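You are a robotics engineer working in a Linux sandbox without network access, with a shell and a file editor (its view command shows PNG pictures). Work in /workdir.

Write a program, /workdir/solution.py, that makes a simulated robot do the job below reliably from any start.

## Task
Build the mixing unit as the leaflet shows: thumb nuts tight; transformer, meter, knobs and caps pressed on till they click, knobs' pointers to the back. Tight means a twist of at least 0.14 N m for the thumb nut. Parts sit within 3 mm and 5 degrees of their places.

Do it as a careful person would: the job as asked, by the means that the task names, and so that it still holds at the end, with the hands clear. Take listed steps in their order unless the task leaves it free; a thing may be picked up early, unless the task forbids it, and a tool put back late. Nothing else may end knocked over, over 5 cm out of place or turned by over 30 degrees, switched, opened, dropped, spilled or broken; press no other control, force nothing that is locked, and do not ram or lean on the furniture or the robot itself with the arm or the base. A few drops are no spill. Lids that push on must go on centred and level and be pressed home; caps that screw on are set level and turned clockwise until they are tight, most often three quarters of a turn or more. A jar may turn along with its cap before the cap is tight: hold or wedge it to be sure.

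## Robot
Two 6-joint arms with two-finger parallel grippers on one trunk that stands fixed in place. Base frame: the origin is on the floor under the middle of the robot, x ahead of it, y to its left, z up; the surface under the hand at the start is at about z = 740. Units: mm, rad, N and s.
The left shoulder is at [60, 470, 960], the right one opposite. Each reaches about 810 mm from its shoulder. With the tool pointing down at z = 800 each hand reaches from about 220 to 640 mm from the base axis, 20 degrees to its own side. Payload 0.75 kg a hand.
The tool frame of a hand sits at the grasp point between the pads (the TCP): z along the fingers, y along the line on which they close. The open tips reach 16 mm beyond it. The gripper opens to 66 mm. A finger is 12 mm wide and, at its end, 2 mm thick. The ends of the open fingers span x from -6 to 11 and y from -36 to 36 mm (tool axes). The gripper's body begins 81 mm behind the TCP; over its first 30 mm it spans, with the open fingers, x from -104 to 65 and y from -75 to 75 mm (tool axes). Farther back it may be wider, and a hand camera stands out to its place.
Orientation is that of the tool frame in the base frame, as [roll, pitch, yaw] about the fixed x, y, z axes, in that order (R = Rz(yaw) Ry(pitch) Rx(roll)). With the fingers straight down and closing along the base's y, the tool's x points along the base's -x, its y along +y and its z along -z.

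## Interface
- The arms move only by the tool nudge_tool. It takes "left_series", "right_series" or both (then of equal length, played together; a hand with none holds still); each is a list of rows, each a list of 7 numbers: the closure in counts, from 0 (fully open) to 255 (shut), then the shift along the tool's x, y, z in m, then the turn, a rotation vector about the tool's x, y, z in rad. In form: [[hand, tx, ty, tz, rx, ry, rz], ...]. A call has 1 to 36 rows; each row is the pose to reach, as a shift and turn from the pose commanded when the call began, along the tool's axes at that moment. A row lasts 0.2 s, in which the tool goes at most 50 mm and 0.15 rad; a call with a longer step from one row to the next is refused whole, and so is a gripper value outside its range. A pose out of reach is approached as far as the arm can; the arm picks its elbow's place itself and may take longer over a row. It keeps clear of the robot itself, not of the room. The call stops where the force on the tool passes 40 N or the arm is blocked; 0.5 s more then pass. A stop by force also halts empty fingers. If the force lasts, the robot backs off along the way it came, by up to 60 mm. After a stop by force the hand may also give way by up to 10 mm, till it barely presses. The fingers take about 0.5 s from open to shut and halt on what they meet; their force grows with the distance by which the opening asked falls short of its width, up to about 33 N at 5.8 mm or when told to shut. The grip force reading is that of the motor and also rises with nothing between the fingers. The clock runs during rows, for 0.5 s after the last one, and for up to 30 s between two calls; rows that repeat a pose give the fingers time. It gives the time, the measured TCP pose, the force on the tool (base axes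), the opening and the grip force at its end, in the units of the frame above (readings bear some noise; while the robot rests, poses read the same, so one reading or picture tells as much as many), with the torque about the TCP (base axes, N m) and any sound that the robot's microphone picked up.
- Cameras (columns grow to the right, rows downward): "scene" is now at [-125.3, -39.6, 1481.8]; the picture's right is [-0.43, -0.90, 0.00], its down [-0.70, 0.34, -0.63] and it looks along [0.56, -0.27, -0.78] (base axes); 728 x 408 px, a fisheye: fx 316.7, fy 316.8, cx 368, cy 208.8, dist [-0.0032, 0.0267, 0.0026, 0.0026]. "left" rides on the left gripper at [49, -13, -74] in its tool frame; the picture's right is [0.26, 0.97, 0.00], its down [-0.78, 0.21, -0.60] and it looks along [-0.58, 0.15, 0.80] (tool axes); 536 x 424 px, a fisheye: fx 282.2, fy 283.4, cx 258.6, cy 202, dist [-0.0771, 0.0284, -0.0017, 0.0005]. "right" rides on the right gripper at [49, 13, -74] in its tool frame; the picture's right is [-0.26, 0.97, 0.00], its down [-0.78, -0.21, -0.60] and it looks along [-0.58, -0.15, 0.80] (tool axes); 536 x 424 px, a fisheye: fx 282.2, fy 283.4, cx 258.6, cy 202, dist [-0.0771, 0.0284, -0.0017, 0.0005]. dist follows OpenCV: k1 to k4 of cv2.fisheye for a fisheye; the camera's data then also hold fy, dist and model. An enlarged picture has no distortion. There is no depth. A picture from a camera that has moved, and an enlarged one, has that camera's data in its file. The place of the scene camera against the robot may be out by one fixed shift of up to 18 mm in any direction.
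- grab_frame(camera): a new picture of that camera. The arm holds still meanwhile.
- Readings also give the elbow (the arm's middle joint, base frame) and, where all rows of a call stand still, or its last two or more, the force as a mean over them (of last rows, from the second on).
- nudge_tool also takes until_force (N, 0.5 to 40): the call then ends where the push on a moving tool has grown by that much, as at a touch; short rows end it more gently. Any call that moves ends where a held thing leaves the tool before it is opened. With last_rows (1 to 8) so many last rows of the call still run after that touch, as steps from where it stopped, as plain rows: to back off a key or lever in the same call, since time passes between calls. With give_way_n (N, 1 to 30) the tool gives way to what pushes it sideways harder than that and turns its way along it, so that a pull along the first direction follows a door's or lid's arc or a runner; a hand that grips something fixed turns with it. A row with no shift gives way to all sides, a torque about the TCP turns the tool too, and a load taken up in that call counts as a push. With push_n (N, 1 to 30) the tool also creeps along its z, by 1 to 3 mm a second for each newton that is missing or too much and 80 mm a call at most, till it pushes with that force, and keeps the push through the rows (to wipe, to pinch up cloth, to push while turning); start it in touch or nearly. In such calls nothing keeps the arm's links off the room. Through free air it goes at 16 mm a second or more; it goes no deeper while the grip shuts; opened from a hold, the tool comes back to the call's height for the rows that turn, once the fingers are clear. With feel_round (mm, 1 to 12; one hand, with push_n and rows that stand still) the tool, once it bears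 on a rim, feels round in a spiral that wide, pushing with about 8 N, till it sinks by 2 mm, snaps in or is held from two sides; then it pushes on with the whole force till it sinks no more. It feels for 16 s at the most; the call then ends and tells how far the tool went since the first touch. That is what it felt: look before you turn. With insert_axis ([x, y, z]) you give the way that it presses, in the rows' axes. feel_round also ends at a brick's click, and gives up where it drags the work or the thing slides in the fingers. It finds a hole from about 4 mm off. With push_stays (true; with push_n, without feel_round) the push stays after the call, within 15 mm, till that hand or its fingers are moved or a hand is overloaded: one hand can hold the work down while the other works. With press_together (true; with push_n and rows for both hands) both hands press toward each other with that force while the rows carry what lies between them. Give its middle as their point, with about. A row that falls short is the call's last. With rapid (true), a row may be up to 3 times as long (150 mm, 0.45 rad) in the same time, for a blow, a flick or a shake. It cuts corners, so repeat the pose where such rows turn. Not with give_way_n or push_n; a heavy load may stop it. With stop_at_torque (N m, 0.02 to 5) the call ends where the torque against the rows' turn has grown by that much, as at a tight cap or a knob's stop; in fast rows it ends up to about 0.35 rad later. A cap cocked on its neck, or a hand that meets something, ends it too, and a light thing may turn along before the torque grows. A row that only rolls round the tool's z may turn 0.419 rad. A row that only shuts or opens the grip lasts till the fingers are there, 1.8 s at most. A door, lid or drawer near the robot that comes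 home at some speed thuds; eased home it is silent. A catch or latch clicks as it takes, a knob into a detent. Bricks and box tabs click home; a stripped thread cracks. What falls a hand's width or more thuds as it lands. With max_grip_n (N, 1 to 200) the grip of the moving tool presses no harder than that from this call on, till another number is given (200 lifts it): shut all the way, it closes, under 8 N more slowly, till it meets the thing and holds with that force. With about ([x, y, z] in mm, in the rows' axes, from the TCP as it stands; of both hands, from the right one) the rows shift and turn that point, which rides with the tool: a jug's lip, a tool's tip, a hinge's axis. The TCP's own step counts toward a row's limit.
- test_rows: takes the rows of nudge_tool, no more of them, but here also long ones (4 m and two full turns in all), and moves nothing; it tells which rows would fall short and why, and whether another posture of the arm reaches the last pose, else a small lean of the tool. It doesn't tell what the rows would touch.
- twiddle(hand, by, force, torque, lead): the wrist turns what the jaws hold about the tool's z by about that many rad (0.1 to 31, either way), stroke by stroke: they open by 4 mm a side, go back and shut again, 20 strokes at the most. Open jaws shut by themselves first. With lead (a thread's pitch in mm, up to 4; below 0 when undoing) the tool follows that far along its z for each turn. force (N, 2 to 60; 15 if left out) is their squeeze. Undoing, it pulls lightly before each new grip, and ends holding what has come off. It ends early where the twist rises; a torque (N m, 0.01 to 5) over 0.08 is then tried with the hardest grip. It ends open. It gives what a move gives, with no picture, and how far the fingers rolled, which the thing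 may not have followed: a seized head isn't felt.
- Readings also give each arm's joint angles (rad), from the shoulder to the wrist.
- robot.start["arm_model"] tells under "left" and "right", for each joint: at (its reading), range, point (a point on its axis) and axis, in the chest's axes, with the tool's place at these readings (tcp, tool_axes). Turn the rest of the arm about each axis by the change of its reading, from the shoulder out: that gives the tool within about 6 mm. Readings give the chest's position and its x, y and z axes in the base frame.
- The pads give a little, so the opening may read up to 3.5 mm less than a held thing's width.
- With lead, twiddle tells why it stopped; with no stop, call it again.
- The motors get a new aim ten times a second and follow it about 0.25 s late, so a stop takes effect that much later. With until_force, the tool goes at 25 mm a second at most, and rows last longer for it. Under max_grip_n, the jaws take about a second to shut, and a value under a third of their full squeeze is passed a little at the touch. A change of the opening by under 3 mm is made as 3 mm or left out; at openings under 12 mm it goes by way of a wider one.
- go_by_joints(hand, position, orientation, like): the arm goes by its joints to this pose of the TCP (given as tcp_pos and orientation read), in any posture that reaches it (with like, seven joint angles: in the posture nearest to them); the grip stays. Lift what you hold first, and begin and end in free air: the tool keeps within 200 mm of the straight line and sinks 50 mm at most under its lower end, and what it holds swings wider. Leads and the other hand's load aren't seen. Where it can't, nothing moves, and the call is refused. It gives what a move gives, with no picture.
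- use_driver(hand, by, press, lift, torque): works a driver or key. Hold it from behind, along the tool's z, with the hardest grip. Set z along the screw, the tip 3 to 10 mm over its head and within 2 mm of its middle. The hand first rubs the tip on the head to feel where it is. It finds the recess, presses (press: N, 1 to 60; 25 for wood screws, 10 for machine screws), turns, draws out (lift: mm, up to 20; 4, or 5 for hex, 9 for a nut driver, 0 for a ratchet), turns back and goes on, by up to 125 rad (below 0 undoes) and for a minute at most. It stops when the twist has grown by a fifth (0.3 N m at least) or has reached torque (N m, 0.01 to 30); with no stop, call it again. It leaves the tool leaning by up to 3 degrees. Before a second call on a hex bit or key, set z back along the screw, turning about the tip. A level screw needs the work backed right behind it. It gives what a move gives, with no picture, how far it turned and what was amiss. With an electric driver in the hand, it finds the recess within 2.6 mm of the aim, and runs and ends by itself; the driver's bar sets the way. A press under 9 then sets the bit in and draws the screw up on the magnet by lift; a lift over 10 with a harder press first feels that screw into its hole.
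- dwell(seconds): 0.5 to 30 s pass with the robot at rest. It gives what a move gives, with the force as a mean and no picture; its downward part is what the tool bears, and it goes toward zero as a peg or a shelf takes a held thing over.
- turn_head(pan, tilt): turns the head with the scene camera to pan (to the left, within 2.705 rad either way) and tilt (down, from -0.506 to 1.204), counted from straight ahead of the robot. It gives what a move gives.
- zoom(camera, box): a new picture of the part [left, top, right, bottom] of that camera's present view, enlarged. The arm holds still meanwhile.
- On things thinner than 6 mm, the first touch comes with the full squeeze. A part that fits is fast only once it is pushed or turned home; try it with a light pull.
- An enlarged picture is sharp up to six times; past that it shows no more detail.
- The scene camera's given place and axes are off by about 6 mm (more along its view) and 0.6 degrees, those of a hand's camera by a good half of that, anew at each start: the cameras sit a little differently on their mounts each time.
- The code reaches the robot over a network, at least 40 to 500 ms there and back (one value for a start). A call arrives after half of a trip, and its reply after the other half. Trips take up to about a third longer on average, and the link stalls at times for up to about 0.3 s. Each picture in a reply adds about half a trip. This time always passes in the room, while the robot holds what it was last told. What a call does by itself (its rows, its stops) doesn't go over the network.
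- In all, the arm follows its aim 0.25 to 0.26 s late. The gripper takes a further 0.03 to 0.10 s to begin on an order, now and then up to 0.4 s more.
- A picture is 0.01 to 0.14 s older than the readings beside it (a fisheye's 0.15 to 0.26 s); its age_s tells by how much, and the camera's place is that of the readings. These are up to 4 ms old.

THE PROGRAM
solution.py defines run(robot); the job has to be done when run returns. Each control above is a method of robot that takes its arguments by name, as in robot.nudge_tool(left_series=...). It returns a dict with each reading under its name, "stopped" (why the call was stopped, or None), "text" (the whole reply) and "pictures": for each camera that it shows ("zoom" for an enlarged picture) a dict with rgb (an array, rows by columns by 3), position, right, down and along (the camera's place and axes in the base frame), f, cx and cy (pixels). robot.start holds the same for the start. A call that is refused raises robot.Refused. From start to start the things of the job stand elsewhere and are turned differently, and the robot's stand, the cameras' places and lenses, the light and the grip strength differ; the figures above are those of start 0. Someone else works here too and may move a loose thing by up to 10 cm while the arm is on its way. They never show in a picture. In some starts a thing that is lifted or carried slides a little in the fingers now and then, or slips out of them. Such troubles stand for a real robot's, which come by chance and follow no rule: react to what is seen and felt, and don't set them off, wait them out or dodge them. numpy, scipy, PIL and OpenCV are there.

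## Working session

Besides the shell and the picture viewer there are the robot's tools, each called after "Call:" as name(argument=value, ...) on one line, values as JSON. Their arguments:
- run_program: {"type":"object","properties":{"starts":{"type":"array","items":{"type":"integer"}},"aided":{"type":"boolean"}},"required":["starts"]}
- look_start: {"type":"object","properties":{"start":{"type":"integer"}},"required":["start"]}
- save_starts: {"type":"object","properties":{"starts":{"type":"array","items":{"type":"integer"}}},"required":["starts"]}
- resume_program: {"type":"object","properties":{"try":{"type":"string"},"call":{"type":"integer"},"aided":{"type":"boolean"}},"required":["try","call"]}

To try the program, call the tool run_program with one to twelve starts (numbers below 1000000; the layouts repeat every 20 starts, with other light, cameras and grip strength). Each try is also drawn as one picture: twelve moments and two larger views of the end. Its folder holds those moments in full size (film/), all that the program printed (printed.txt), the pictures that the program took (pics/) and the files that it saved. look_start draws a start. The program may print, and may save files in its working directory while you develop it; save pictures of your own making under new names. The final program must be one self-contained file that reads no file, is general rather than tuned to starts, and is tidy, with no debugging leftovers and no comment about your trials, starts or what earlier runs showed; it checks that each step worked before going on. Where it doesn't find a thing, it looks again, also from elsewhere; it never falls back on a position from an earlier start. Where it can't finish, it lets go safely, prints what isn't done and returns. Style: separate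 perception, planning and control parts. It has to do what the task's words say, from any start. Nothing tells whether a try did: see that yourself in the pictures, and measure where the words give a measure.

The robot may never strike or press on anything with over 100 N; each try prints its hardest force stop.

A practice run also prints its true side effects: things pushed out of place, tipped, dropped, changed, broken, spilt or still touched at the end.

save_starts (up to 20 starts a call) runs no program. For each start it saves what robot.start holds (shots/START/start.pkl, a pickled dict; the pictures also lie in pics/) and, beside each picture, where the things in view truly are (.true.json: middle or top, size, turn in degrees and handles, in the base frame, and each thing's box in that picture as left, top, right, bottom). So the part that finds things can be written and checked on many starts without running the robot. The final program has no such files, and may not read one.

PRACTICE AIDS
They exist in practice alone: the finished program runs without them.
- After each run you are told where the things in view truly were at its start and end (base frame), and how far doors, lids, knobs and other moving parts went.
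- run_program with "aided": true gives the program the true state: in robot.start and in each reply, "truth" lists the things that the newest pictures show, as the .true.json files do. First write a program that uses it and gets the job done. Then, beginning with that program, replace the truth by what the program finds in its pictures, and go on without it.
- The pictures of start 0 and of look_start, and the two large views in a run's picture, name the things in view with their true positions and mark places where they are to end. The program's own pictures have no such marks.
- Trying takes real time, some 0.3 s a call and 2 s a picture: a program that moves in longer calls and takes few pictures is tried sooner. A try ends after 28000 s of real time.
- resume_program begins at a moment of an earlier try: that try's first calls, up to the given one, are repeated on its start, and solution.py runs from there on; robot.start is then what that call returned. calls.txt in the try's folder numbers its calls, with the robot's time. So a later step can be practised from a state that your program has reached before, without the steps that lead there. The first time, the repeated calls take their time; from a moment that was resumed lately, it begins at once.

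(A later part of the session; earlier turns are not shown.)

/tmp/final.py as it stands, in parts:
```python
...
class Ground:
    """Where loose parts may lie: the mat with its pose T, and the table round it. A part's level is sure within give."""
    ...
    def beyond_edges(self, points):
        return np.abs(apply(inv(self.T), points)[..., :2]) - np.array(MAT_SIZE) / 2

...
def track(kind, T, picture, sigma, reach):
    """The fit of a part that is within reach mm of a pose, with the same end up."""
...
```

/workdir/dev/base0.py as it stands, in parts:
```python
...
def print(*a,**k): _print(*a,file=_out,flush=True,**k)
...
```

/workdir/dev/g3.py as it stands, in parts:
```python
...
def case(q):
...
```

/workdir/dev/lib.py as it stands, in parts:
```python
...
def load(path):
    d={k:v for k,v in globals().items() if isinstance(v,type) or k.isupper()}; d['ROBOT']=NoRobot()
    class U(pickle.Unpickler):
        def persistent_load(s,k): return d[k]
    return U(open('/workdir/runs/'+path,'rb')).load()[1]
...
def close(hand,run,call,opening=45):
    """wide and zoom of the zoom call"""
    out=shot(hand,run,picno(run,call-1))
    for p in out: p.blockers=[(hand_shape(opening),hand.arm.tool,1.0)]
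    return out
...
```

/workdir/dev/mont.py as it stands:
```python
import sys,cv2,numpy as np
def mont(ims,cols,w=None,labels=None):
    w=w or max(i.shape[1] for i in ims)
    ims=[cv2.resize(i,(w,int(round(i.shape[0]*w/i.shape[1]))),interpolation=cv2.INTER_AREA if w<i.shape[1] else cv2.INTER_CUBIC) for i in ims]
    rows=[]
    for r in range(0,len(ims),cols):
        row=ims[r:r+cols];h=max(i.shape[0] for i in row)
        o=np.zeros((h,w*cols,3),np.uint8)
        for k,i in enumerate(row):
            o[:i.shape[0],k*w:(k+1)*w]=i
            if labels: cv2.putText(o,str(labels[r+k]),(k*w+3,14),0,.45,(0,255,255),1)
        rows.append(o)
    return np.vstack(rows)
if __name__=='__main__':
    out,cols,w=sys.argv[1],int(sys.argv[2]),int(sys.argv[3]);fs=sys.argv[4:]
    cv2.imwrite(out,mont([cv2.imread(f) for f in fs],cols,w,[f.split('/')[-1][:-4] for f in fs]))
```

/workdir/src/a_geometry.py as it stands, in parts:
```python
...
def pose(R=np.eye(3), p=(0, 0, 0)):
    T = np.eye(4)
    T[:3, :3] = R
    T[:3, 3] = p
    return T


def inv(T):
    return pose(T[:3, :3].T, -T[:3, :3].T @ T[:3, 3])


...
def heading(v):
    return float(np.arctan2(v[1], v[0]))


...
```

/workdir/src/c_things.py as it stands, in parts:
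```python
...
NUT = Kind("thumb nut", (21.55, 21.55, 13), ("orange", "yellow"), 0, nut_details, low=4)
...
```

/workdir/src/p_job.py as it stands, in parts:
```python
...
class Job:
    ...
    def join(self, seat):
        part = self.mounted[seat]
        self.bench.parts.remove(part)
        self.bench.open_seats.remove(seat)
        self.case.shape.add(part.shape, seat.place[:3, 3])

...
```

```bash
cd /workdir && ls runs/055_start213/ov | awk -F_ '($1>=340 && $1<=410)||($1>=755&&$1<=870)' | tr '\n' ' '; python3 dev/mont.py /tmp/r90.png 6 310 $(ls runs/055_start213/ov/* | awk -F/ '{n=$4+0} (n>=340 && n<=410)||(n>=755&&n<=860)' | head -24); grep -a -v "settle\|withheld\|parts \[" runs/055_start213/out.txt | awk '/STEP 8/{f=1} f' | sed -n 22,80p | cut -c1-170
```

```text
0344_view.jpg 0349_track.jpg 0361_view.jpg 0368_track.jpg 0381_view.jpg 0388_track.jpg 0401_view.jpg 0408_track.jpg 0758_view.jpg 0762_view.jpg 0767_track.jpg 0780_view.jpg 0784_view.jpg 0790_track.jpg 0803_view.jpg 0808_view.jpg 0817_track.jpg 0824_hold.jpg 0829_hold.jpg 0829_seat.jpg 0829_sight.jpg 0838_hold.jpg 0838_seat.jpg 0838_sight.jpg 0849_hold.jpg 0852_sight.jpg 0864_sight.jpg 0865_mounted.jpg [808 1608s] fit thumb nut 1.44 34
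[817 1617s]     track 0.92 [ -1.     0.31   0.5    7.15   5.32 102.33]
[819 1618s]     at grip [ 0.05 -0.65 -1.13  0.3  -0.26  0.48]
[824 1623s]     hold 0.9 [ 0.67 -0.05  0.06 -2.28 -2.62  1.52] 20.2 30.0
[829 1628s]     hold 0.93 [ 0.6   0.01  0.57 -0.49 38.86  0.2 ] 19.6 30.8
[829 1628s]     sight case [0.89] 98 [  3.31  -1.02  -3.86  14.16 -10.23  12.96]
[829 1628s]     seat 0.73 60 [ 0.32 -0.28  0.05] [0.15 0.07 0.15]
[833 1634s]    dip (0, 0) sunk -0.95 [ 3.96 -0.23 10.45 -5.65 -5.98  7.19] [-0.2, -1.5, 7.0]
[834 1641s]    circled -1.07 [  6.6    0.32  10.57  -7.83 -15.48   9.33] [5.2, 1.6, 1.4]
[838 1645s]     hold 0.92 [-0.02 -0.07  0.1   0.12 -0.88 -0.09] 19.6 30.3
[838 1645s]     sight case [0.78] 95 [ -3.96   2.32   0.39   0.21  -1.25 -10.1 ]
[838 1645s]     seat 0.84 60 [ 0.02 -1.15  0.03] [0.15 0.06 0.15]
[845 1651s]    dip (0, 0) sunk 2.5 [-0.89 -0.08  7.    9.56 -0.4   3.4 ] [2.7, -0.1, -0.8]
[846 1653s]    sunk [-0.    0.36  5.59 16.96 -9.   -1.94]
[849 1656s]     hold 0.95 [ 0.11  0.09  0.02 -1.86 -2.22  1.34] 19.6 30.2
[852 1658s]     sight case [0.63, 0.58] 103 [-2.53  0.55  1.79  2.33 -8.7  -0.22]
[852 1658s] TROUBLE the case is not where it was
[860 1665s]    refound case 0.8 [ 0.39 -1.38  0.04 -0.02 -0.05 -5.12]
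[860 1670s] case needs 0 [-1. -0. -0.]
[860 1670s] case needs 0 [-0. -1. -0.]
[864 1674s]     sight case [0.72] 499 [ 0.39  0.26 -0.34  0.13 -7.4   1.8 ]
[865 1675s]    mounted thumb nut [0.94, 0.94, 0.95] [-0.64 -0.18  4.54  9.53  6.18  0.07] [([509.0, -366.0, 806.0], [799.0, 812.0], 105.0, 0)]
[878 1684s]    stroke 0.91 [ 0.59 -0.47 -0.01] 0.0 [0.03, 0.11, 0.0] 19.6
[911 1752s]    not tight 5.6 [0.0, 0.02, 0.01, 0.04, 0.04, 0.0, 0.01, -0.01, 0.08, 0.0, -0.01, 0.06, 0.03, 0.01, 0.0, 0.0, -0.02, -0.02, -0.02, 0.02, -0.02, 0.01, 0.05, 0
[919 1759s]    stroke 0.94 [-1.18 -2.26 -0.7 ] 0.0 [0.04, 0.02, 0.03] 20.5
[952 1825s]    not tight 5.6 [0.0, 0.03, -0.01, 0.06, 0.05, 0.06, -0.01, 0.01, -0.03, -0.02, -0.01, -0.02, 0.03, -0.02, 0.01, 0.03, -0.02, -0.01, -0.01, -0.02, 0.05, 0.03
[960 1832s]    stroke 0.91 [-3.04 -3.97 -1.53] 0.0 [-0.01, 0.14, 0.0] 19.4
[993 1906s]    not tight 5.6 [0.0, 0.01, 0.06, 0.03, 0.03, -0.01, 0.02, 0.01, 0.01, 0.02, 0.0, 0.0, 0.01, -0.01, 0.02, 0.01, -0.04, 0.03, 0.01, 0.06, 0.06, 0.06, 0.07, -0
[1001 1911s]    stroke 0.9 [-4.74 -5.92 -2.22] 0.0 [0.01, -0.01, -0.02] 20.5
[1034 1978s]    not tight 5.6 [0.0, 0.01, -0.01, 0.02, 0.0, 0.02, 0.02, 0.07, 0.0, 0.04, -0.01, 0.02, 0.0, 0.02, 0.02, 0.04, -0.01, 0.01, -0.01, -0.06, -0.01, 0.07, 0.05,
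[1042 1984s]    stroke 0.92 [-5.78 -7.84 -2.79] 0.0 [0.17, 0.14, -0.01] 19.8
[1075 2070s]    not tight 5.6 [0.0, 0.03, -0.01, 0.02, 0.02, 0.03, 0.0, 0.02, 0.02, -0.02, 0.03, 0.02, 0.03, -0.01, 0.02, 0.05, 0.03, 0.0, 0.0, 0.03, 0.01, 0.05, 0.03, 0.
[1082 2077s]    stroke 0.89 [-6.85 -9.57 -3.44] 0.0 [0.13, 0.17, -0.01] 19.8
[1115 2165s]    not tight 5.6 [0.0, 0.02, 0.02, -0.02, -0.02, 0.03, 0.02, -0.03, 0.05, 0.04, -0.02, -0.03, 0.04, 0.06, 0.01, 0.01, 0.05, 0.01, 0.04, -0.02, 0.08, 0.05, 0.
[1123 2172s]    stroke 0.9 [ -8.28 -10.92  -4.32] 0.0 [0.05, 0.17, 0.0] 19.8
[1156 2260s]    tighten 5.0 [0.0, -0.04, 0.02, 0.04, 0.04, 0.02, 0.02, 0.03, 0.02, 0.03, 0.06, 0.05, 0.0, 0.04, 0.02, 0.05, -0.02, 0.03, 0.03, 0.07, 0.0, 0.02, -0.05, 0.0
[1160 2263s]     sight case [0.77] 748 [  5.58   3.09   0.05  -3.86   2.21 -56.69]
[1161 2264s]    mounted thumb nut [0.93, 0.93, 0.94] [-0.49  0.4   2.24  6.49 14.47 -0.07] [([499.0, -377.0, 801.0], [794.0, 807.0], 92.0, 0)]
[1161 2264s] CHECKPOINT s8 call 1161
[1161 2264s] STEP 9 thumb nut
[1161 2264s] case needs 0 [-1. -0. -0.]
[1161 2264s] case needs 0 [-0. -1. -0.]
[1161 2266s] relay thumb nut left 1.03 [1, 0] [336.23  41.26 748.  ] 1.0
[1168 2272s]     track 0.93 [  1.31   0.32  -0.03 -21.39 -20.63 220.47]
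[1170 2273s]     at grip [ 0.06  0.09  1.8   1.09 -1.2  -0.05]
[1171 2274s]     shut 0.0 21.55
[1173 2275s] TROUBLE the fingers did not close on the thumb nut as they should
[1181 2282s]    refound case 0.82 [-0.67  0.46  0.02 -0.01 -0.02 -2.84]
[1181 2285s] case needs 0 [-1. -0. -0.]
[1181 2285s] case needs 0 [-0. -1. -0.]
[1186 2290s]     view left ('thumb nut', 0.91, 59, array([390.7, 218.1, 752.3]), 1, 70, 119)
[1186 2292s] relay thumb nut left 1.01 [13, 12] [336.23  41.26 748.  ] 1.0
[1192 2296s]     track 0.92 [  2.44   0.38  -0.14  -8.78 -20.21 189.2 ]
[1194 2298s]     at grip [-0.06 -0.93  0.39 -2.62  1.38 -3.01]
[1199 2301s]     hold 0.96 [ 0.8  -0.33  0.95 -8.02  8.98 -1.77] 19.6 29.9
[1203 2306s]     put [-0.27  0.37  1.86  1.34  5.35  0.85]
[1211 2312s]     view left ('thumb nut', 0.86, 78, array([335. ,  40. , 756.5]), 1, 74, 120)
[1211 2312s] fit thumb nut 0.19 0
[1219 2318s]     track 0.91 [ -0.36   0.21   0.14   2.83 -14.32  14.43]
```

View /tmp/r90.png

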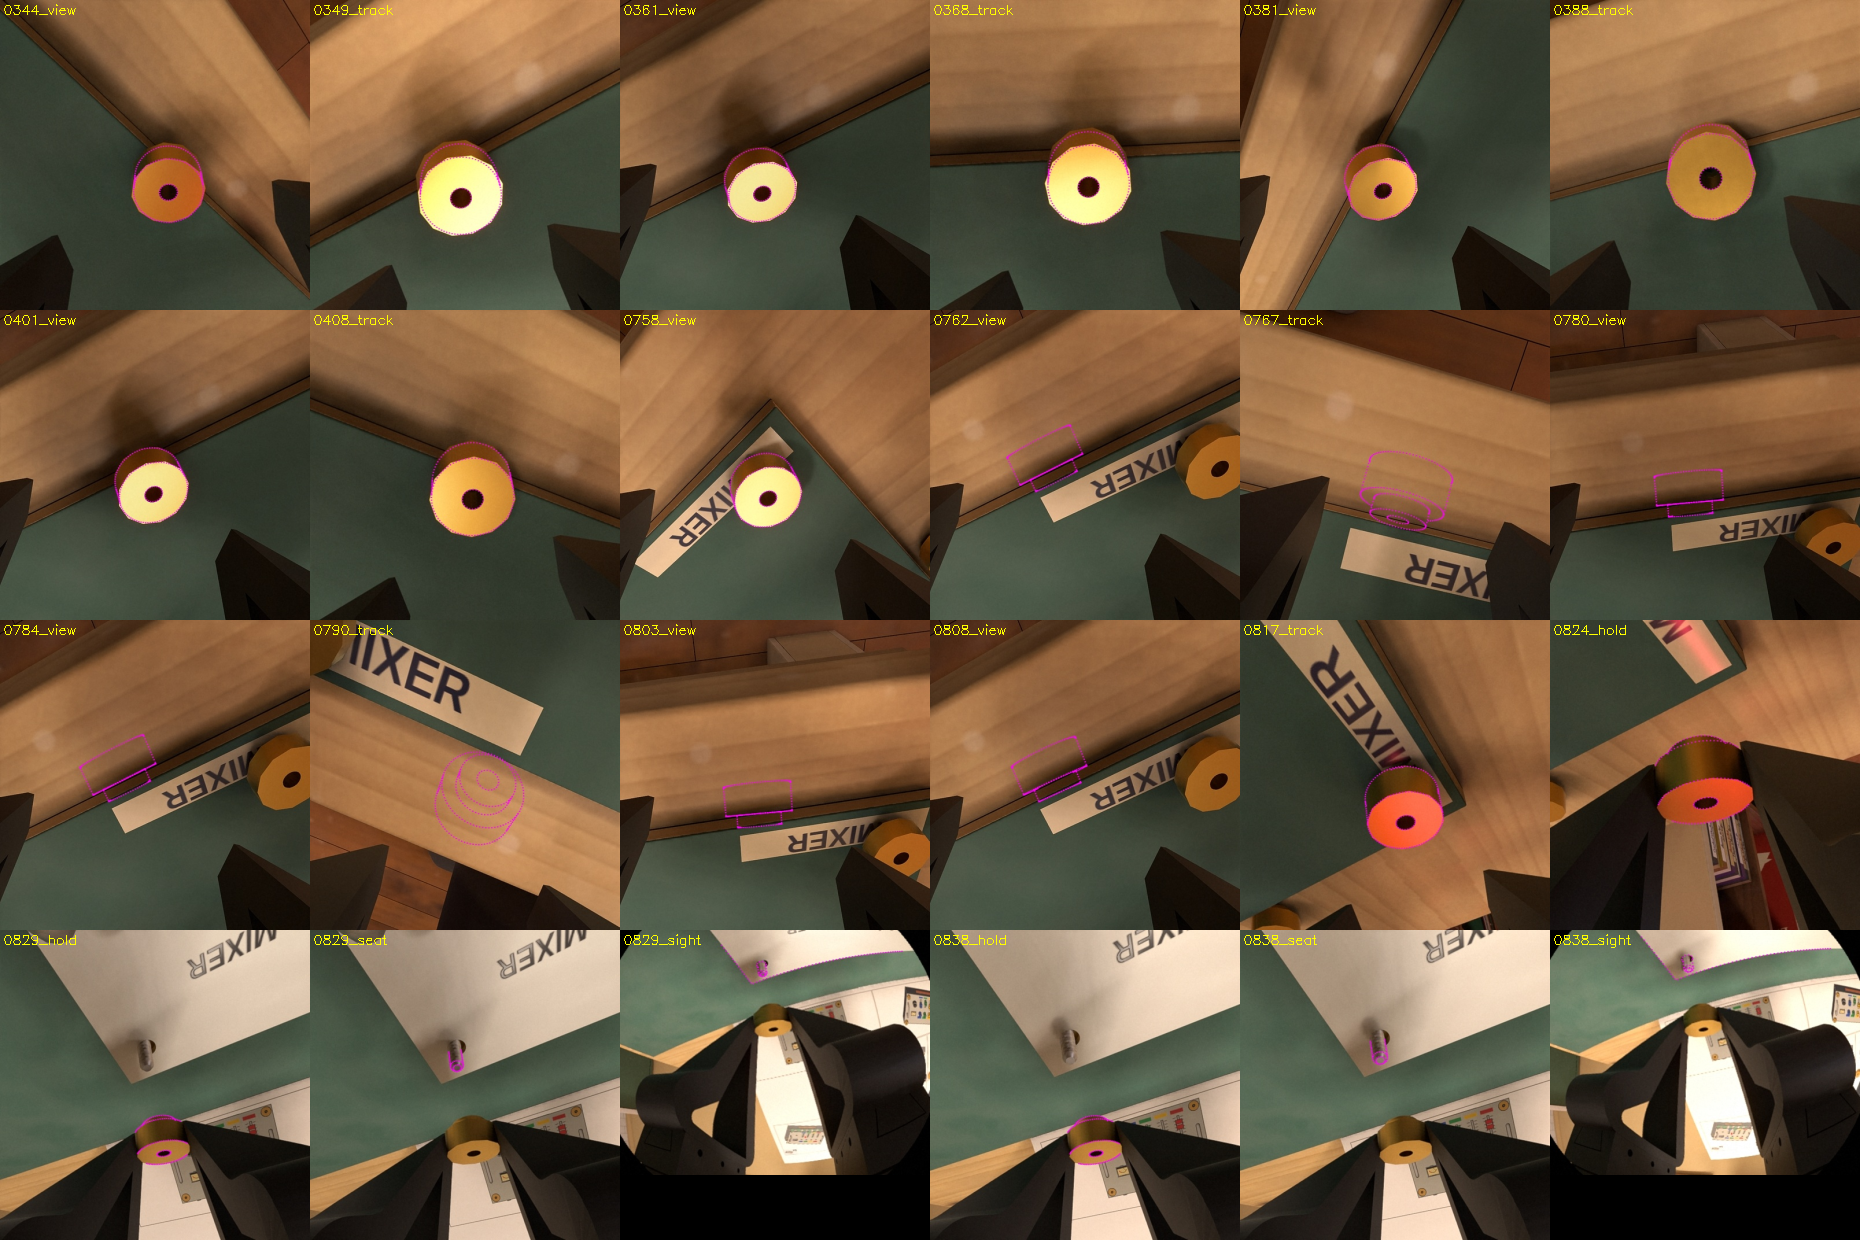

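```bash
cd /workdir && sed -n 1,47p src/j_parts.py; sed -n 88,290p src/j_parts.py
```

```text
# =====================================================================================
# Perception: finding the small parts, and telling what they are and how they lie
# =====================================================================================

HUES = {"red": (-70, 12), "orange": (12, 30), "yellow": (30, 74), "green": (74, 180), "blue": (180, 290)}
STEEP = 50 * DEG


class Part:
    """A small part as last seen. Its margins tell how sure it is which end is its top, and where it points."""

    inspected = False

    def __init__(self, kind, colour, T, score=0.0, merit=0.0):
        self.kind, self.colour, self.T, self.score, self.merit = kind, colour, T, score, merit
        self.shape = kind.shape
        self.end_margin = self.spin_margin = 0.0

    @property
    def centre(self):
        return apply(self.T, self.kind.middle)

    @property
    def tilt(self):
        return angle_between(self.T[:3, 2], EZ)

    @property
    def period(self):
        """The turn about its axis that makes no odds, 0 for any. Where a part on its side points makes none."""
        if self.tilt > STEEP:
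            return 0 if self.kind.is_round else np.pi
        return self.kind.period

    @property
    def is_sure(self):
        return self.score > 0.68 and self.merit > 45

    @property
    def top_margin(self):
        """How sure it is which end is its top; the meter has to show its dial for that."""
        return self.spin_margin / 2 if self.kind is METER else self.end_margin

    @property
    def name(self):
        return f"{self.colour} {self.kind.name}" if self.kind in (KNOB, CAP) else self.kind.name


class Deck(Ground):
    """The board or the panel in the case, with its slots and labels. A part that has fallen on it may lean any way."""

    area, give = ((-92.0, -132.0), (92.0, 132.0)), 4.0

    def __init__(self, T, size, patches):
        super().__init__(T)
        self.size, self.patches = size, patches

    def level(self, points):
        return self.T[2, 3]

    def tipping_axes(self, point):
        return [rz(towards) @ EX for towards in np.arange(6) * np.pi / 3]

    def spots_in(self, picture, cell=1.5):
        """Places that are much darker than the deck or of another tint, though nothing is known to be there."""
        xs, ys = (np.arange(3 - side / 2, side / 2 - 3, cell) for side in self.size)
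        local, eye = grid(xs, ys, [0]), picture.camera[:3, 3]
        plan = apply(self.T, local)
        to_eye = (eye - plan) / (eye - plan)[:, 2:]
        bare = picture.sees(plan + 1.5 * to_eye)
        for x, y, length, width in self.patches:
            bare &= (np.abs(local[:, :2] - (x, y)) > (length / 2 + 1.5, width / 2 + 1.5)).any(1)
        if bare.sum() < 300:
            return []
        view = picture.sample(picture.project(plan))
        light = view.sum(1)
        tints = view / (light[:, None] + 30)
        odd = (np.linalg.norm(tints - np.median(tints[bare], 0), axis=1) > 0.12) | (light < 0.35 * np.median(light[bare]))
        odd, bare = (cv2.GaussianBlur(np.float32(cells).reshape(len(ys), -1), (0, 0), 5 / cell) for cells in (odd & bare, bare))
        return peaks_of(odd / (bare + 0.2), 0.42, (plan + 8 * to_eye).reshape(len(ys), -1, 3))


def peaks_of(values, least, points):
    """The points of a plan at which its values peak, the highest first."""
    peaks = (values == cv2.dilate(values, np.ones((9, 9)))) & (values > least)
    return points[peaks][np.argsort(-values[peaks])]


def settled(kind, T, eye, ground):
    """The pose, slid along the line of sight, at which a part rests on the ground."""
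    ray = unit(eye - apply(T, kind.middle))
    for _ in range(2):
        skin = apply(T, kind.skin)
        T = shifted(T, ray * (ground.level(skin) - skin[:, 2]).max() / ray[2])
    return T


def resting_turns(kind, ground, point):
    """The turns in which a part may rest at a point: level, or slanting from what it leans on."""
    level = [rz(yaw) @ R for R in kind.resting_turns()
             for yaw in np.arange(0, np.pi, 12 * DEG)[:1 if kind.is_round and abs(R[2, 2]) > 0.5 else None]]
    return level + [rot(axis * slant * DEG) @ R for axis in ground.tipping_axes(point) for slant in (18, 38) for R in level]


def colour_at(picture, kind, T):
    """The name of the colour that a part shows on its upper side."""
    top = np.r_[apply(T, kind.middle)[:2], apply(T, kind.skin)[:, 2].max() - 1]
    spots = top + grid(*[np.linspace(-5, 5, 7)] * 2, [0])
    rgb = np.median(picture.sample(picture.project(spots)), 0)
    hue = cv2.cvtColor(rgb[None, None], cv2.COLOR_RGB2HSV)[0, 0, 0]
    name = next(name for name, (low, high) in HUES.items() if (hue - low) % 360 < high - low)
    richness = np.ptp(rgb) / (rgb.max() + 1)
    if richness < 0.28:
        return "black" if rgb.max() < 190 else "yellow"
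    return "black" if richness < 0.52 and rgb.max() < 150 and name not in ("green", "blue") else name


def mark_evidence(shape, poses, picture):
    """For each pose, how many of the shape's marks show, less those that should show and do not."""
    light, dark, facing = (np.array([shape.marks[:, i] @ T[:3, :3].T + T[:3, 3] * (i < 2) for T in poses])
                           for i in range(3))
    squareness = np.clip(5 * (unit(picture.camera[:3, 3] - light) * facing).sum(2) - 0.7, 0, 1)
    squareness *= picture.sees(light.reshape(-1, 3)).reshape(squareness.shape)
    light, dark = (picture.sample(picture.project(spots)).min(2) for spots in (light, dark))
    contrast = (light - dark) / (light + dark + 20)
    return 3 * (squareness * (np.clip(contrast / 0.1 - 1, -1, 1) + 0.2 * contrast)).sum(1)


def evidence(shape, T, picture):
    """The length in mm of the shape's edges that a picture shows, less a share of those that it lacks."""
    outline = Outline(shape, T, picture)
    if not len(outline.index):
        return 0.0
    outline.find_edges(3)
    found = outline.misfit(T, 3.0)[1]
    worth = (1 - CHANCE) * found * np.maximum(outline.weights, 1) - CHANCE * (1 - found) * outline.weights
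    return worth @ outline.lengths + mark_evidence(shape, [T], picture)[0]


def possible_tops(kind, T, picture):
    """For each face that may be the top: the spin that suits the marks best, and by what margin."""
    ends = []
    for turns in kind.turns:
        merits = mark_evidence(kind.shape, T @ turns, picture)
        best = turns[merits.argmax()]
        others = turns[:, :3, 0] @ best[:3, 0] < 0.85
        ends.append((T @ best, merits.max() - merits[others].max(initial=-99)))
    return ends


def rough_poses(kind, view, point, ground, reach):
    """The poses near a point at which the plain body of a part lies best on edges."""
    steps = np.linspace(-reach, reach, 23) * view.scale
    shifts = grid(steps, steps)
    found = []
    for R in resting_turns(kind, ground, point):
        T = settled(kind, pose(R, point - R @ kind.middle), view.camera[:3, 3], ground)
        outline = Outline(kind.plain, T, view)
        if len(outline.index) > 10:
            scores = outline.shift_scores(shifts)
            aside = turn_onto(view.rays(view.centre), view.rays(view.centre + shifts[scores.argmax()]))
            found.append((scores.max(), turned(T, aside, view.camera[:3, 3])))
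    return [T for _, T in sorted(found, key=lambda item: -item[0])[:12] if colour_at(view, kind, T) in kind.colours]


def refined(kind, T, view, ground, shape):
    T = settled(kind, T, view.camera[:3, 3], ground)
    lean = 0.004 if abs(T[2, 2]) > 0.9995 else 0.1
    return fit_edges(shape, T, [view], [3, 3, ground.give, lean, lean, 0.2], (6, 4, 3), apply(T, kind.middle))


def as_part(kind, T, view, ground):
    """The part whose plain body lies at T, the right way round."""
    parts = []
    for start, spin_margin in possible_tops(kind, T, view):
        fit = refined(kind, start, view, ground, kind.shape)
        parts.append(Part(kind, colour_at(view, kind, fit.T), fit.T, fit.score, evidence(kind.shape, fit.T, view)))
        parts[-1].spin_margin = spin_margin
        parts[-1].merit -= 12 * (fit.T[2, 2] < -0.6) + 15 * ground.is_printed(parts[-1].centre)
    other, part = sorted(parts, key=lambda part: part.merit)[-2:]
    part.end_margin = part.merit - other.merit
    return part


def recognise(picture, point, ground, kinds, expected=None):
    """The part of one of these kinds that lies near a point, or None. In doubt it is of the expected kind."""
    view = Cutout(picture, point, 92, 3.0)
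    bodies = []
    for kind in kinds:
        for T in distinct(rough_poses(kind, view, point, ground, 0.5 * kind.size.max() - 1), 4, 4, 0.45):
            T = refined(kind, T, view, ground, kind.plain).T
            bodies.append((evidence(kind.plain, T, view) + 12 * (kind is expected), kind, T))
    bodies.sort(key=lambda body: -body[0])
    parts = []
    for kind in kinds:
        keep, spare = (3, 55) if kind is METER else (2, 25)
        poses = [T for merit, other, T in bodies if other is kind and merit > bodies[0][0] - spare]
        parts += [as_part(kind, T, view, ground) for T in distinct(poses, keep, 2, 0.2)]
    return max((part for part in parts if part.colour in part.kind.colours and ground.room(part.centre) > 5),
               key=lambda part: part.merit + 12 * (part.kind is expected), default=None)


def nearest_turn(period, T, like):
    """Of the poses in which a part looks as it does at T, the one that is turned most like another."""
    if not period:
        return pose(turn_onto(like[:3, 2], T[:3, 2]) @ like[:3, :3], T[:3, 3])
    return min((T @ pose(rz(spin)) for spin in np.arange(0, 6.28, period)), key=lambda P: gap(P, like)[1])


def track(kind, T, picture, sigma, reach):
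    """The fit of a part that is within reach mm of a pose, with the same end up."""
    middle = apply(T, kind.middle)
    view = Cutout(picture, middle, 2 * reach + 1.6 * kind.size.max(), 4.5)
    rolls = (0.0,) if kind.is_round else (0.0, 0.2, -0.2)
    found = locate(kind.plain, T, [view], sigma, reach * view.scale, rolls, middle).T
    if kind.period == 2 * np.pi:
        turns = found @ kind.turns[0]
        merits = mark_evidence(kind.shape, turns, view)
        found = turns[merits.argmax()] if merits.max() > max(merits[0] + 3, 8) else found
    prior = pose(found[:3, :3], middle - found[:3, :3] @ kind.middle)
    return fit_edges(kind.shape, found, [view], sigma, (6, 4, 3), middle, prior)


def fit_gripped(part, hold, picture):
    """The fit of a small part in the tool's frame, where it may have slid between the fingers."""
    def fit_from(T):
        return track(part.kind, T, picture, [2, 0.5, 0.8, 0.02, 0.04, 0.1], 4)

    fit = fit_from(hold)
    if fit.score < 0.85:
        others = (fit_from(shifted(hold, slip)) for slip in grid([-3, 0, 3], [0], [-4, -2, 2, 4, 6.5, 9]))
        other = fit_from(max(others, key=lambda fit: fit.score - 0.01 * gap(fit.T, hold)[0]).T)
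        log('    regrip', round(fit.score, 2), round(other.score, 2), (other.T - fit.T)[:3, 3])
        fit = other if other.score > max(fit.score + 0.06, 0.7) else fit
    fit.T = nearest_turn(part.period, fit.T, hold)
    return fit


def fit_seat(shape, T, picture, point):
    """The fit of the edges round a seat, which has a little play in the unit at T."""
    fits = [fit_edges(shape, shifted(T, start), [picture], [0.7, 0.7, 0.15, 1e-4, 1e-4, 1e-4], (5, 4, 3), point, T)
            for start in grid([-0.9, 0, 0.9], [-0.9, 0, 0.9], [0])]
    return max(fits, key=lambda fit: fit.score - 0.03 * gap(fit.T, T)[0] ** 2)
```

```bash
cd /workdir && for x in "246 869" "231 914"; do set -- $x; echo "== $1"; grep -a -v "settle\|withheld\|parts \[" runs/055_start$1/out.txt | grep -a -B9 -A8 "did not close" | cut -c1-170; done; grep -a "thumb nut left\|view left ('thumb nut'" runs/055_start213/out.txt | tail -8 | cut -c1-150; grep -a "parts \[" runs/055_start213/out.txt | head -1 | cut -c1-900; python3 dev/mont.py /tmp/r91.png 5 370 runs/055_start213/ov/{1168,1186,1192,1199}_*.jpg $(ls runs/055_start246/ov/* | awk -F/ '{n=$4+0} (n>=851 && n<=895)' | head -6) $(ls runs/055_start231/ov/* | awk -F/ '{n=$4+0} (n>=895 && n<=940)' | head -5)
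```

```text
== 246
[851 1607s] CHECKPOINT s8 call 851
[851 1607s] STEP 9 thumb nut
[851 1607s] case needs 0 [-1. -0. -0.]
[851 1607s] case needs 0 [-0. -1. -0.]
[857 1614s]     view left ('thumb nut', 0.85, 56, array([512.1, 110. , 750.3]), 90, 23, 99)
[857 1650s] relay thumb nut left 6.35 [27, 0] [354.01  17.92 758.8 ] 6.123233995736766e-17
[863 1661s]     track 0.92 [ 0.25  0.11 -0.21 -3.6   0.12 -4.44]
[866 1663s]     at grip [ 0.13 -0.82  0.13  4.93 -1.89 -2.61]
[867 1664s]     shut 0.0 21.55
[869 1665s] TROUBLE the fingers did not close on the thumb nut as they should
[877 1672s]    refound case 0.81 [ 0.35  0.07  0.04 -0.04 -0.03 -4.33]
[877 1676s] case needs 0 [-1. -0. -0.]
[877 1676s] case needs 0 [-0. -1. -0.]
[882 1682s]     view left ('thumb nut', 0.83, 54, array([518.6, 108.3, 750.3]), 90, 25, 99)
[882 1722s] relay thumb nut left 7.65 [24, 24] [350.31  20.32 758.8 ] 0.0
[887 1733s]     track 0.83 [ 0.33  0.06 -0.23 -2.05  0.05 -5.3 ]
[889 1734s]     at grip [-0.25  0.76  0.48  2.92  1.93  2.92]
[893 1737s]     hold 0.86 [ -0.68  -0.01   0.15 -24.13   0.     3.91] 12.5 32.8
== 231
[880 1619s]     track 0.91 [ -0.3   -0.29  -0.1  -15.08  -1.95  -0.52]
[882 1620s]     at grip [ 0.72 -0.46  1.37 -2.78  1.33  5.06]
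[887 1623s]     hold 0.86 [ 1.79  0.13 -0.69  1.46 44.06 -3.08] 19.5 31.2
[892 1631s]     put [-3.1   3.16 -1.33 11.43 12.32 -4.48]
[900 1638s]     view left ('thumb nut', 0.91, 83, array([257.1,  74.1, 756.5]), 0, 68, 120)
[900 1638s] fit thumb nut 0.24 0
[908 1644s]     track 0.91 [  0.18  -0.25  -0.05  -4.52   3.63 -64.85]
[912 1646s]     at grip [-1.41 -2.46 -5.3  -0.62 -3.7   3.32]
[912 1646s]     shut 34.3 21.55
[914 1647s] TROUBLE the fingers did not close on the thumb nut as they should
[922 1654s]    refound case 0.81 [ 0.15  0.12  0.02  0.   -0.05 -2.13]
[922 1660s] case needs 0 [-1. -0. -0.]
[922 1660s] case needs 0 [-0. -1. -0.]
[927 1664s]     view left ('thumb nut', 0.91, 84, array([257.2,  74. , 756.5]), 0, 65, 120)
[927 1664s] fit thumb nut 0.27 0
[935 1671s]     track 0.92 [ -0.29   0.11   0.02   6.1    7.41 -23.68]
[938 1672s]     at grip [ 0.28  0.43  0.18  3.81  1.97 -3.14]
[943 1676s]     hold 0.95 [ 1.91 -0.05  0.86 -6.61  4.57 -0.03] 19.5 31.0
[784 1502s]     view left ('thumb nut', 0.8, 52, array([277.1, 136.5, 751.7]), 120, 31, 99)
[784 1569s] relay thumb nut left 5.63 [13, 40] [317.75  40.61 758.78] 6.123233995736766e-17
[803 1598s]     view left ('thumb nut', 0.71, 35, array([276.8, 134.2, 750.7]), 123, 23, 99)
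[808 1608s]     view left ('thumb nut', 0.72, 38, array([277.7, 137.1, 751.4]), 122, 23, 99)
[1161 2266s] relay thumb nut left 1.03 [1, 0] [336.23  41.26 748.  ] 1.0
[1186 2290s]     view left ('thumb nut', 0.91, 59, array([390.7, 218.1, 752.3]), 1, 70, 119)
[1186 2292s] relay thumb nut left 1.01 [13, 12] [336.23  41.26 748.  ] 1.0
[1211 2312s]     view left ('thumb nut', 0.86, 78, array([335. ,  40. , 756.5]), 1, 74, 120)
[11 135s] parts [('yellow fader cap', [310.0, -453.0, 756.0], 1), ('blue gain knob', [408.0, -440.0, 756.0], 0), ('yellow gain knob', [288.0, -576.0, 757.0], 0), ('red fader cap', [397.0, -478.0, 756.0], 1), ('green fader cap', [292.0, -536.0, 748.0], 0), ('green gain knob', [410.0, -593.0, 756.0], 0), ('thumb nut', [408.0, 35.0, 757.0], 0), ('thumb nut', [294.0, 21.0, 749.0], 0), ('meter', [342.0, -20.0, 760.0], 90), ('master knob', [420.0, -63.0, 757.0], 1), ('transformer', [361.0, 161.0, 760.0], 0), ('thumb nut', [387.0, 213.0, 757.0], 0), ('thumb nut', [303.0, 184.0, 757.0], 0)] doubts [[366.0, -617.0, 754.0], [276.0, -604.0, 754.0], [294.0, 137.0, 754.0]]
```

View /tmp/r91.png

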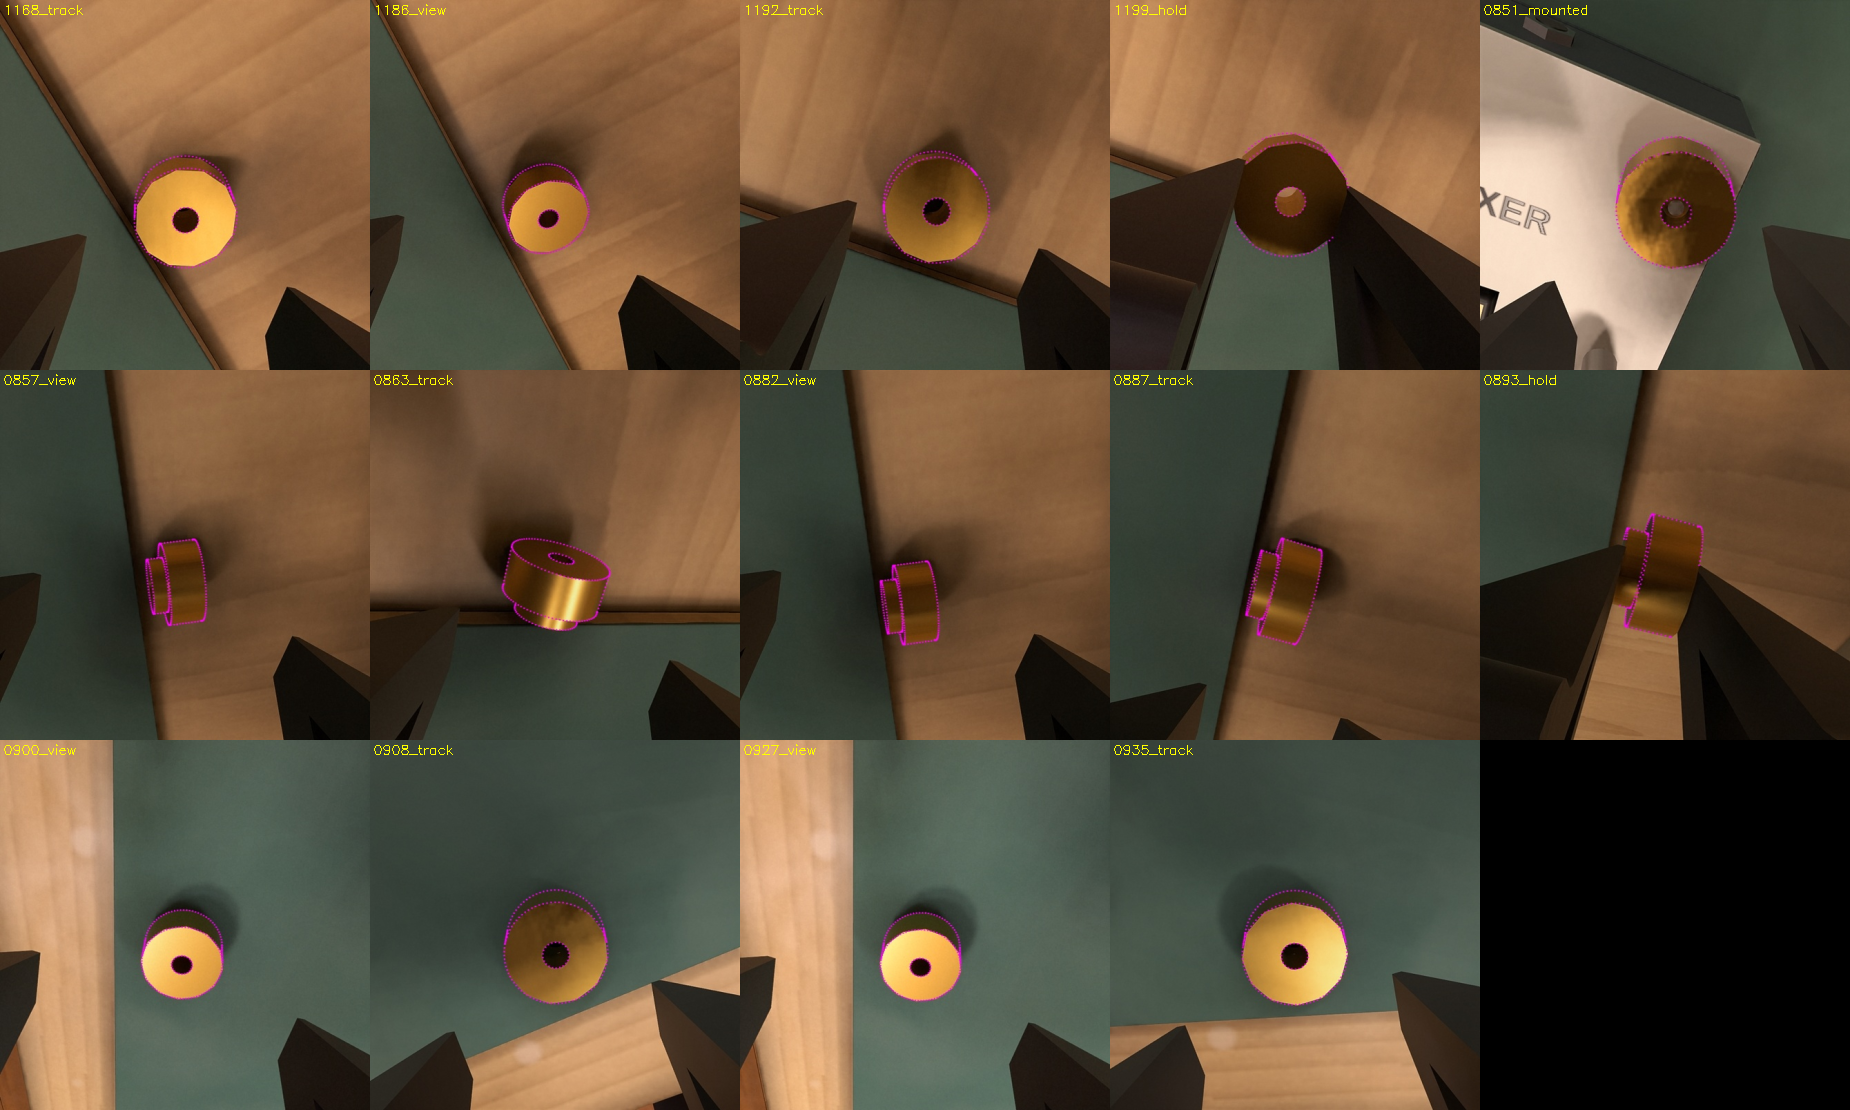

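```bash
cd /workdir && grep -a "view .*thumb nut" runs/055_start213/out.txt | cut -c1-120 | grep -a "3[89][0-9]\.[0-9 ], *2[01]"; grep -a "misfits" runs/055_start213/out.txt | cut -c1-200; grep -n "TABLE_TOP\b.*=\|MAT_TOP\b.*=\|MAT_SIZE.*=" src/c_things.py; grep -n "^NUT\b" -A3 src/c_things.py; grep -n "def nut_shape" -A14 src/c_things.py; python3 - <<'E'
exec(open('/workdir/dev/lib.py').read())
job=load('055_start213/s8.ck'); b=job.bench
for p in b.parts: print(p.name,p.centre,p.inspected,Ground(b.mat).beyond_edges(p.centre))
print(b.mat[:3,3],heading(b.mat[:,0]))
for call,hand in ((1168,b.left),(1186,b.left),(1192,b.left),(344,b.right),(361,b.left),(381,b.left),(401,b.left),(349,b.right)):
    w,z=close(hand,'055_start213',call)
    c=np.array([390.7,218.1,752.3]) if call>1000 else np.array([292,20,753.])
    out=[]
    for lev in (736,740,744,748,752):
        eye=z.camera[:3,3]; ray=c-eye; P=eye+ray*(lev+NUT.middle[2]-eye[2])/ray[2]
        f=track(NUT,pose(p=P-NUT.middle),z,[4,4,0.3,0.01,0.01,0.2],7)
        out.append((lev,round(f.score,2)))
    f=track(NUT,pose(p=c-NUT.middle),z,[4,4,6,0.01,0.01,0.2],7)
    print(call,out,f.T[:3,3],round(f.score,2),f.sigma[:3],Ground(b.mat).beyond_edges(f.T[:3,3]))
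E
```

```text
[260 597s]     view left ('thumb nut', 0.89, 63, array([390.7, 216.1, 752.2]), 1, 76, 120)
[1186 2290s]     view left ('thumb nut', 0.91, 59, array([390.7, 218.1, 752.3]), 1, 70, 119)
[72 259s] misfits [ 0.97  0.65  0.78 36.19  2.29  1.45  0.94  1.96  1.12  1.19] hand [ 0.78 -0.25 -0.91 -2.06 -7.26 10.3 ]
[72 263s] misfits [1.25 0.99 0.5  0.49 2.25 1.44 0.9  2.03 1.16 1.19] hand [ 0.92 -0.34 -1.93 -3.05 -6.94 11.28]
[72 267s] misfits [1.27 0.89 0.54 0.49 2.44 1.46 0.9  1.91 1.12 1.14] hand [ 0.94 -0.33 -1.89 -3.06 -7.04 11.33]
[128 347s] misfits [ 1.65  0.67  1.75  0.67  0.57  0.89  0.79  7.78 10.75  1.64] hand [  1.39   0.58  -2.9    3.68  -4.83 -20.18]
[128 348s] misfits [1.74 0.3  1.28 1.01 0.74 0.89 0.3  1.12 2.3  1.8 ] hand [  1.41   0.24  -2.49   2.67  -5.95 -20.2 ]
[128 349s] misfits [1.76 0.31 1.26 1.01 0.73 0.9  0.3  1.12 2.26 1.78] hand [  1.41   0.23  -2.48   2.63  -5.95 -20.2 ]
6:TABLE_TOP = 740.0
7:MAT_TOP = 748.0
8:MAT_SIZE, MAT_LABEL = (339.0, 878.5), (-161.4, 398.0, 12.8, 69.5)
31:    s.box(0, 0, TABLE_TOP - MAT_TOP, 0, *MAT_SIZE, edges="tb")
112:    s.box(0, 0, -500, TABLE_TOP - MAT_TOP, 2000, 2000, edges="")
113:    s.box(0, 0, -500, 0, *MAT_SIZE, edges="")
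209:NUT = Kind("thumb nut", (21.55, 21.55, 13), ("orange", "yellow"), 0, nut_details, low=4)
210-TRANSFORMER = Kind("transformer", (21.85, 21.85, 24), ("orange", "yellow"), 0, transformer_details)
211-METER = Kind("meter", (23.4, 31.4, 33.8), ("black", "orange", "yellow"), 2 * np.pi, meter_details, is_round=False)
212-MASTER = Kind("master knob", (27.8, 27.8, 17), ("black",), 2 * np.pi, knob_details)
yellow fader cap [ 310.29 -452.53  755.84] False [ -11.02 -215.34]
blue gain knob [ 408.47 -440.12  756.42] False [-109.13 -228.24]
yellow gain knob [ 287.91 -576.09  756.58] False [ 10.75 -91.67]
red fader cap [ 396.98 -477.7   755.88] False [ -97.84 -190.6 ]
green fader cap [ 292.32 -535.95  748.14] False [   6.54 -131.83]
green gain knob [ 409.79 -592.7   756.41] False [-111.21  -75.67]
master knob [420.04 -63.09 757.02] False [-118.83 -273.18]
thumb nut [390.74 216.14 752.25] True [-88.15   5.9 ]
red gain knob [ 362.94 -619.42  756.33] False [-64.5  -48.72]
yellow gain knob [291.28 136.22 753.06] False [ 10.91 -74.51]
master knob [289.61 185.34 756.34] False [ 12.83 -25.39]
[ 469.88 -229.41  748.  ] -0.004965259101385751
1168 [(736, 0.34), (740, 0.93), (744, 0.93), (748, 0.49), (752, 0.47)] [393.38 216.07 739.78] 0.93 [0.42 0.15 1.15] [-90.78   5.84]
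1186 [(736, 0.17), (740, 0.93), (744, 0.91), (748, 0.2), (752, 0.4)] [393.36 218.06 739.89] 0.92 [0.17 0.03 0.26] [-90.75   7.84]
1192 [(736, 0.42), (740, 0.92), (744, 0.92), (748, 0.56), (752, 0.48)] [393.65 217.89 739.9 ] 0.92 [0.05 0.05 0.3 ] [-91.05   7.66]
344 [(736, 0.35), (740, 0.35), (744, 0.31), (748, 0.9), (752, 0.9)] [289.69  20.81 748.1 ] 0.9 [0.1  0.13 0.24] [  11.94 -189.92]
361 [(736, 0.37), (740, 0.25), (744, 0.34), (748, 0.89), (752, 0.87)] [290.44  20.5  747.97] 0.88 [0.52 0.06 0.74] [  11.18 -190.24]
381 [(736, 0.33), (740, 0.08), (744, 0.49), (748, 0.91), (752, 0.9)] [290.63  20.03 747.69] 0.9 [0.12 0.12 0.24] [  10.98 -190.7 ]
401 [(736, 0.33), (740, 0.4), (744, 0.23), (748, 0.88), (752, 0.87)] [290.34  20.27 747.57] 0.87 [0.17 0.03 0.25] [  11.28 -190.46]
349 [(736, 0.39), (740, 0.38), (744, 0.25), (748, 0.88), (752, 0.89)] [290.02  21.05 748.56] 0.89 [0.12 0.04 0.22] [  11.61 -189.69]
```

```bash
cd /workdir && python3 - <<'E'
exec(open('/workdir/dev/lib.py').read())
rows=[]
for f in sorted(glob.glob('runs/04[0-9]_*/s0.ck')+glob.glob('runs/055_*/s0.ck')):
    try: job=load(f[5:])
    except Exception as e: continue
    b=job.bench; d=inv(b.mat)@b.case.T
    rows.append((f[5:-6],d[0,3].round(1),d[1,3].round(1),round(heading(d[:,0])*1e3)))
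print(len(rows))
print(' | '.join(f'{r[0][:3]}_{r[0][9:]} {r[1]} {r[2]} {r[3]}' for r in rows))
E
```

```text
51
042_201 11.3 -1.1 0 | 042_203 11.2 -0.8 0 | 042_204 11.2 -1.2 0 | 042_207 11.6 -2.3 0 | 042_208 11.2 -0.7 -1 | 042_209 11.2 -1.0 -1 | 042_210 11.2 -0.9 0 | 042_213 11.1 -0.5 -1 | 042_214 11.3 -1.0 0 | 043_220 11.2 -3.0 1 | 043_222 11.7 -1.1 1 | 043_225 11.2 -1.1 0 | 043_226 11.1 -0.6 0 | 043_231 11.1 -0.4 0 | 043_232 11.5 -2.7 0 | 043_235 11.4 -0.7 0 | 043_236 11.2 -1.1 0 | 043_237 11.2 -2.8 0 | 043_238 11.4 -1.2 1 | 045_222 11.7 -1.1 1 | 045_225 11.2 -1.1 0 | 045_231 11.1 -0.4 0 | 045_239 11.4 -0.5 0 | 045_242 11.5 -1.3 0 | 045_245 11.3 -1.0 0 | 045_246 11.1 -0.9 -1 | 045_251 11.2 -1.1 0 | 045_255 11.3 -0.5 0 | 045_256 11.6 -1.0 0 | 045_259 11.5 -1.1 1 | 048_262 11.2 -1.6 -1 | 048_263 11.2 -0.8 0 | 048_264 11.0 -1.3 0 | 048_265 11.7 -1.4 1 | 048_267 11.2 -1.0 0 | 048_268 11.4 -1.1 0 | 048_269 11.3 -1.2 0 | 048_271 11.1 -0.6 0 | 048_274 11.4 -1.2 1 | 048_275 11.2 -0.3 -1 | 048_291 11.0 -0.5 -1 | 055_213 -1.5 -7.8 0 | 055_222 11.7 -1.1 1 | 055_225 11.2 -1.1 0 | 055_231 11.1 -0.4 0 | 055_237 11.2 -2.8 0 | 055_245 11.3 -1.0 0 | 055_246 11.1 -0.9 -1 | 055_264 11.0 -1.3 0 | 055_265 11.7 -1.4 0 | 055_291 11.0 -0.5 -1
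```

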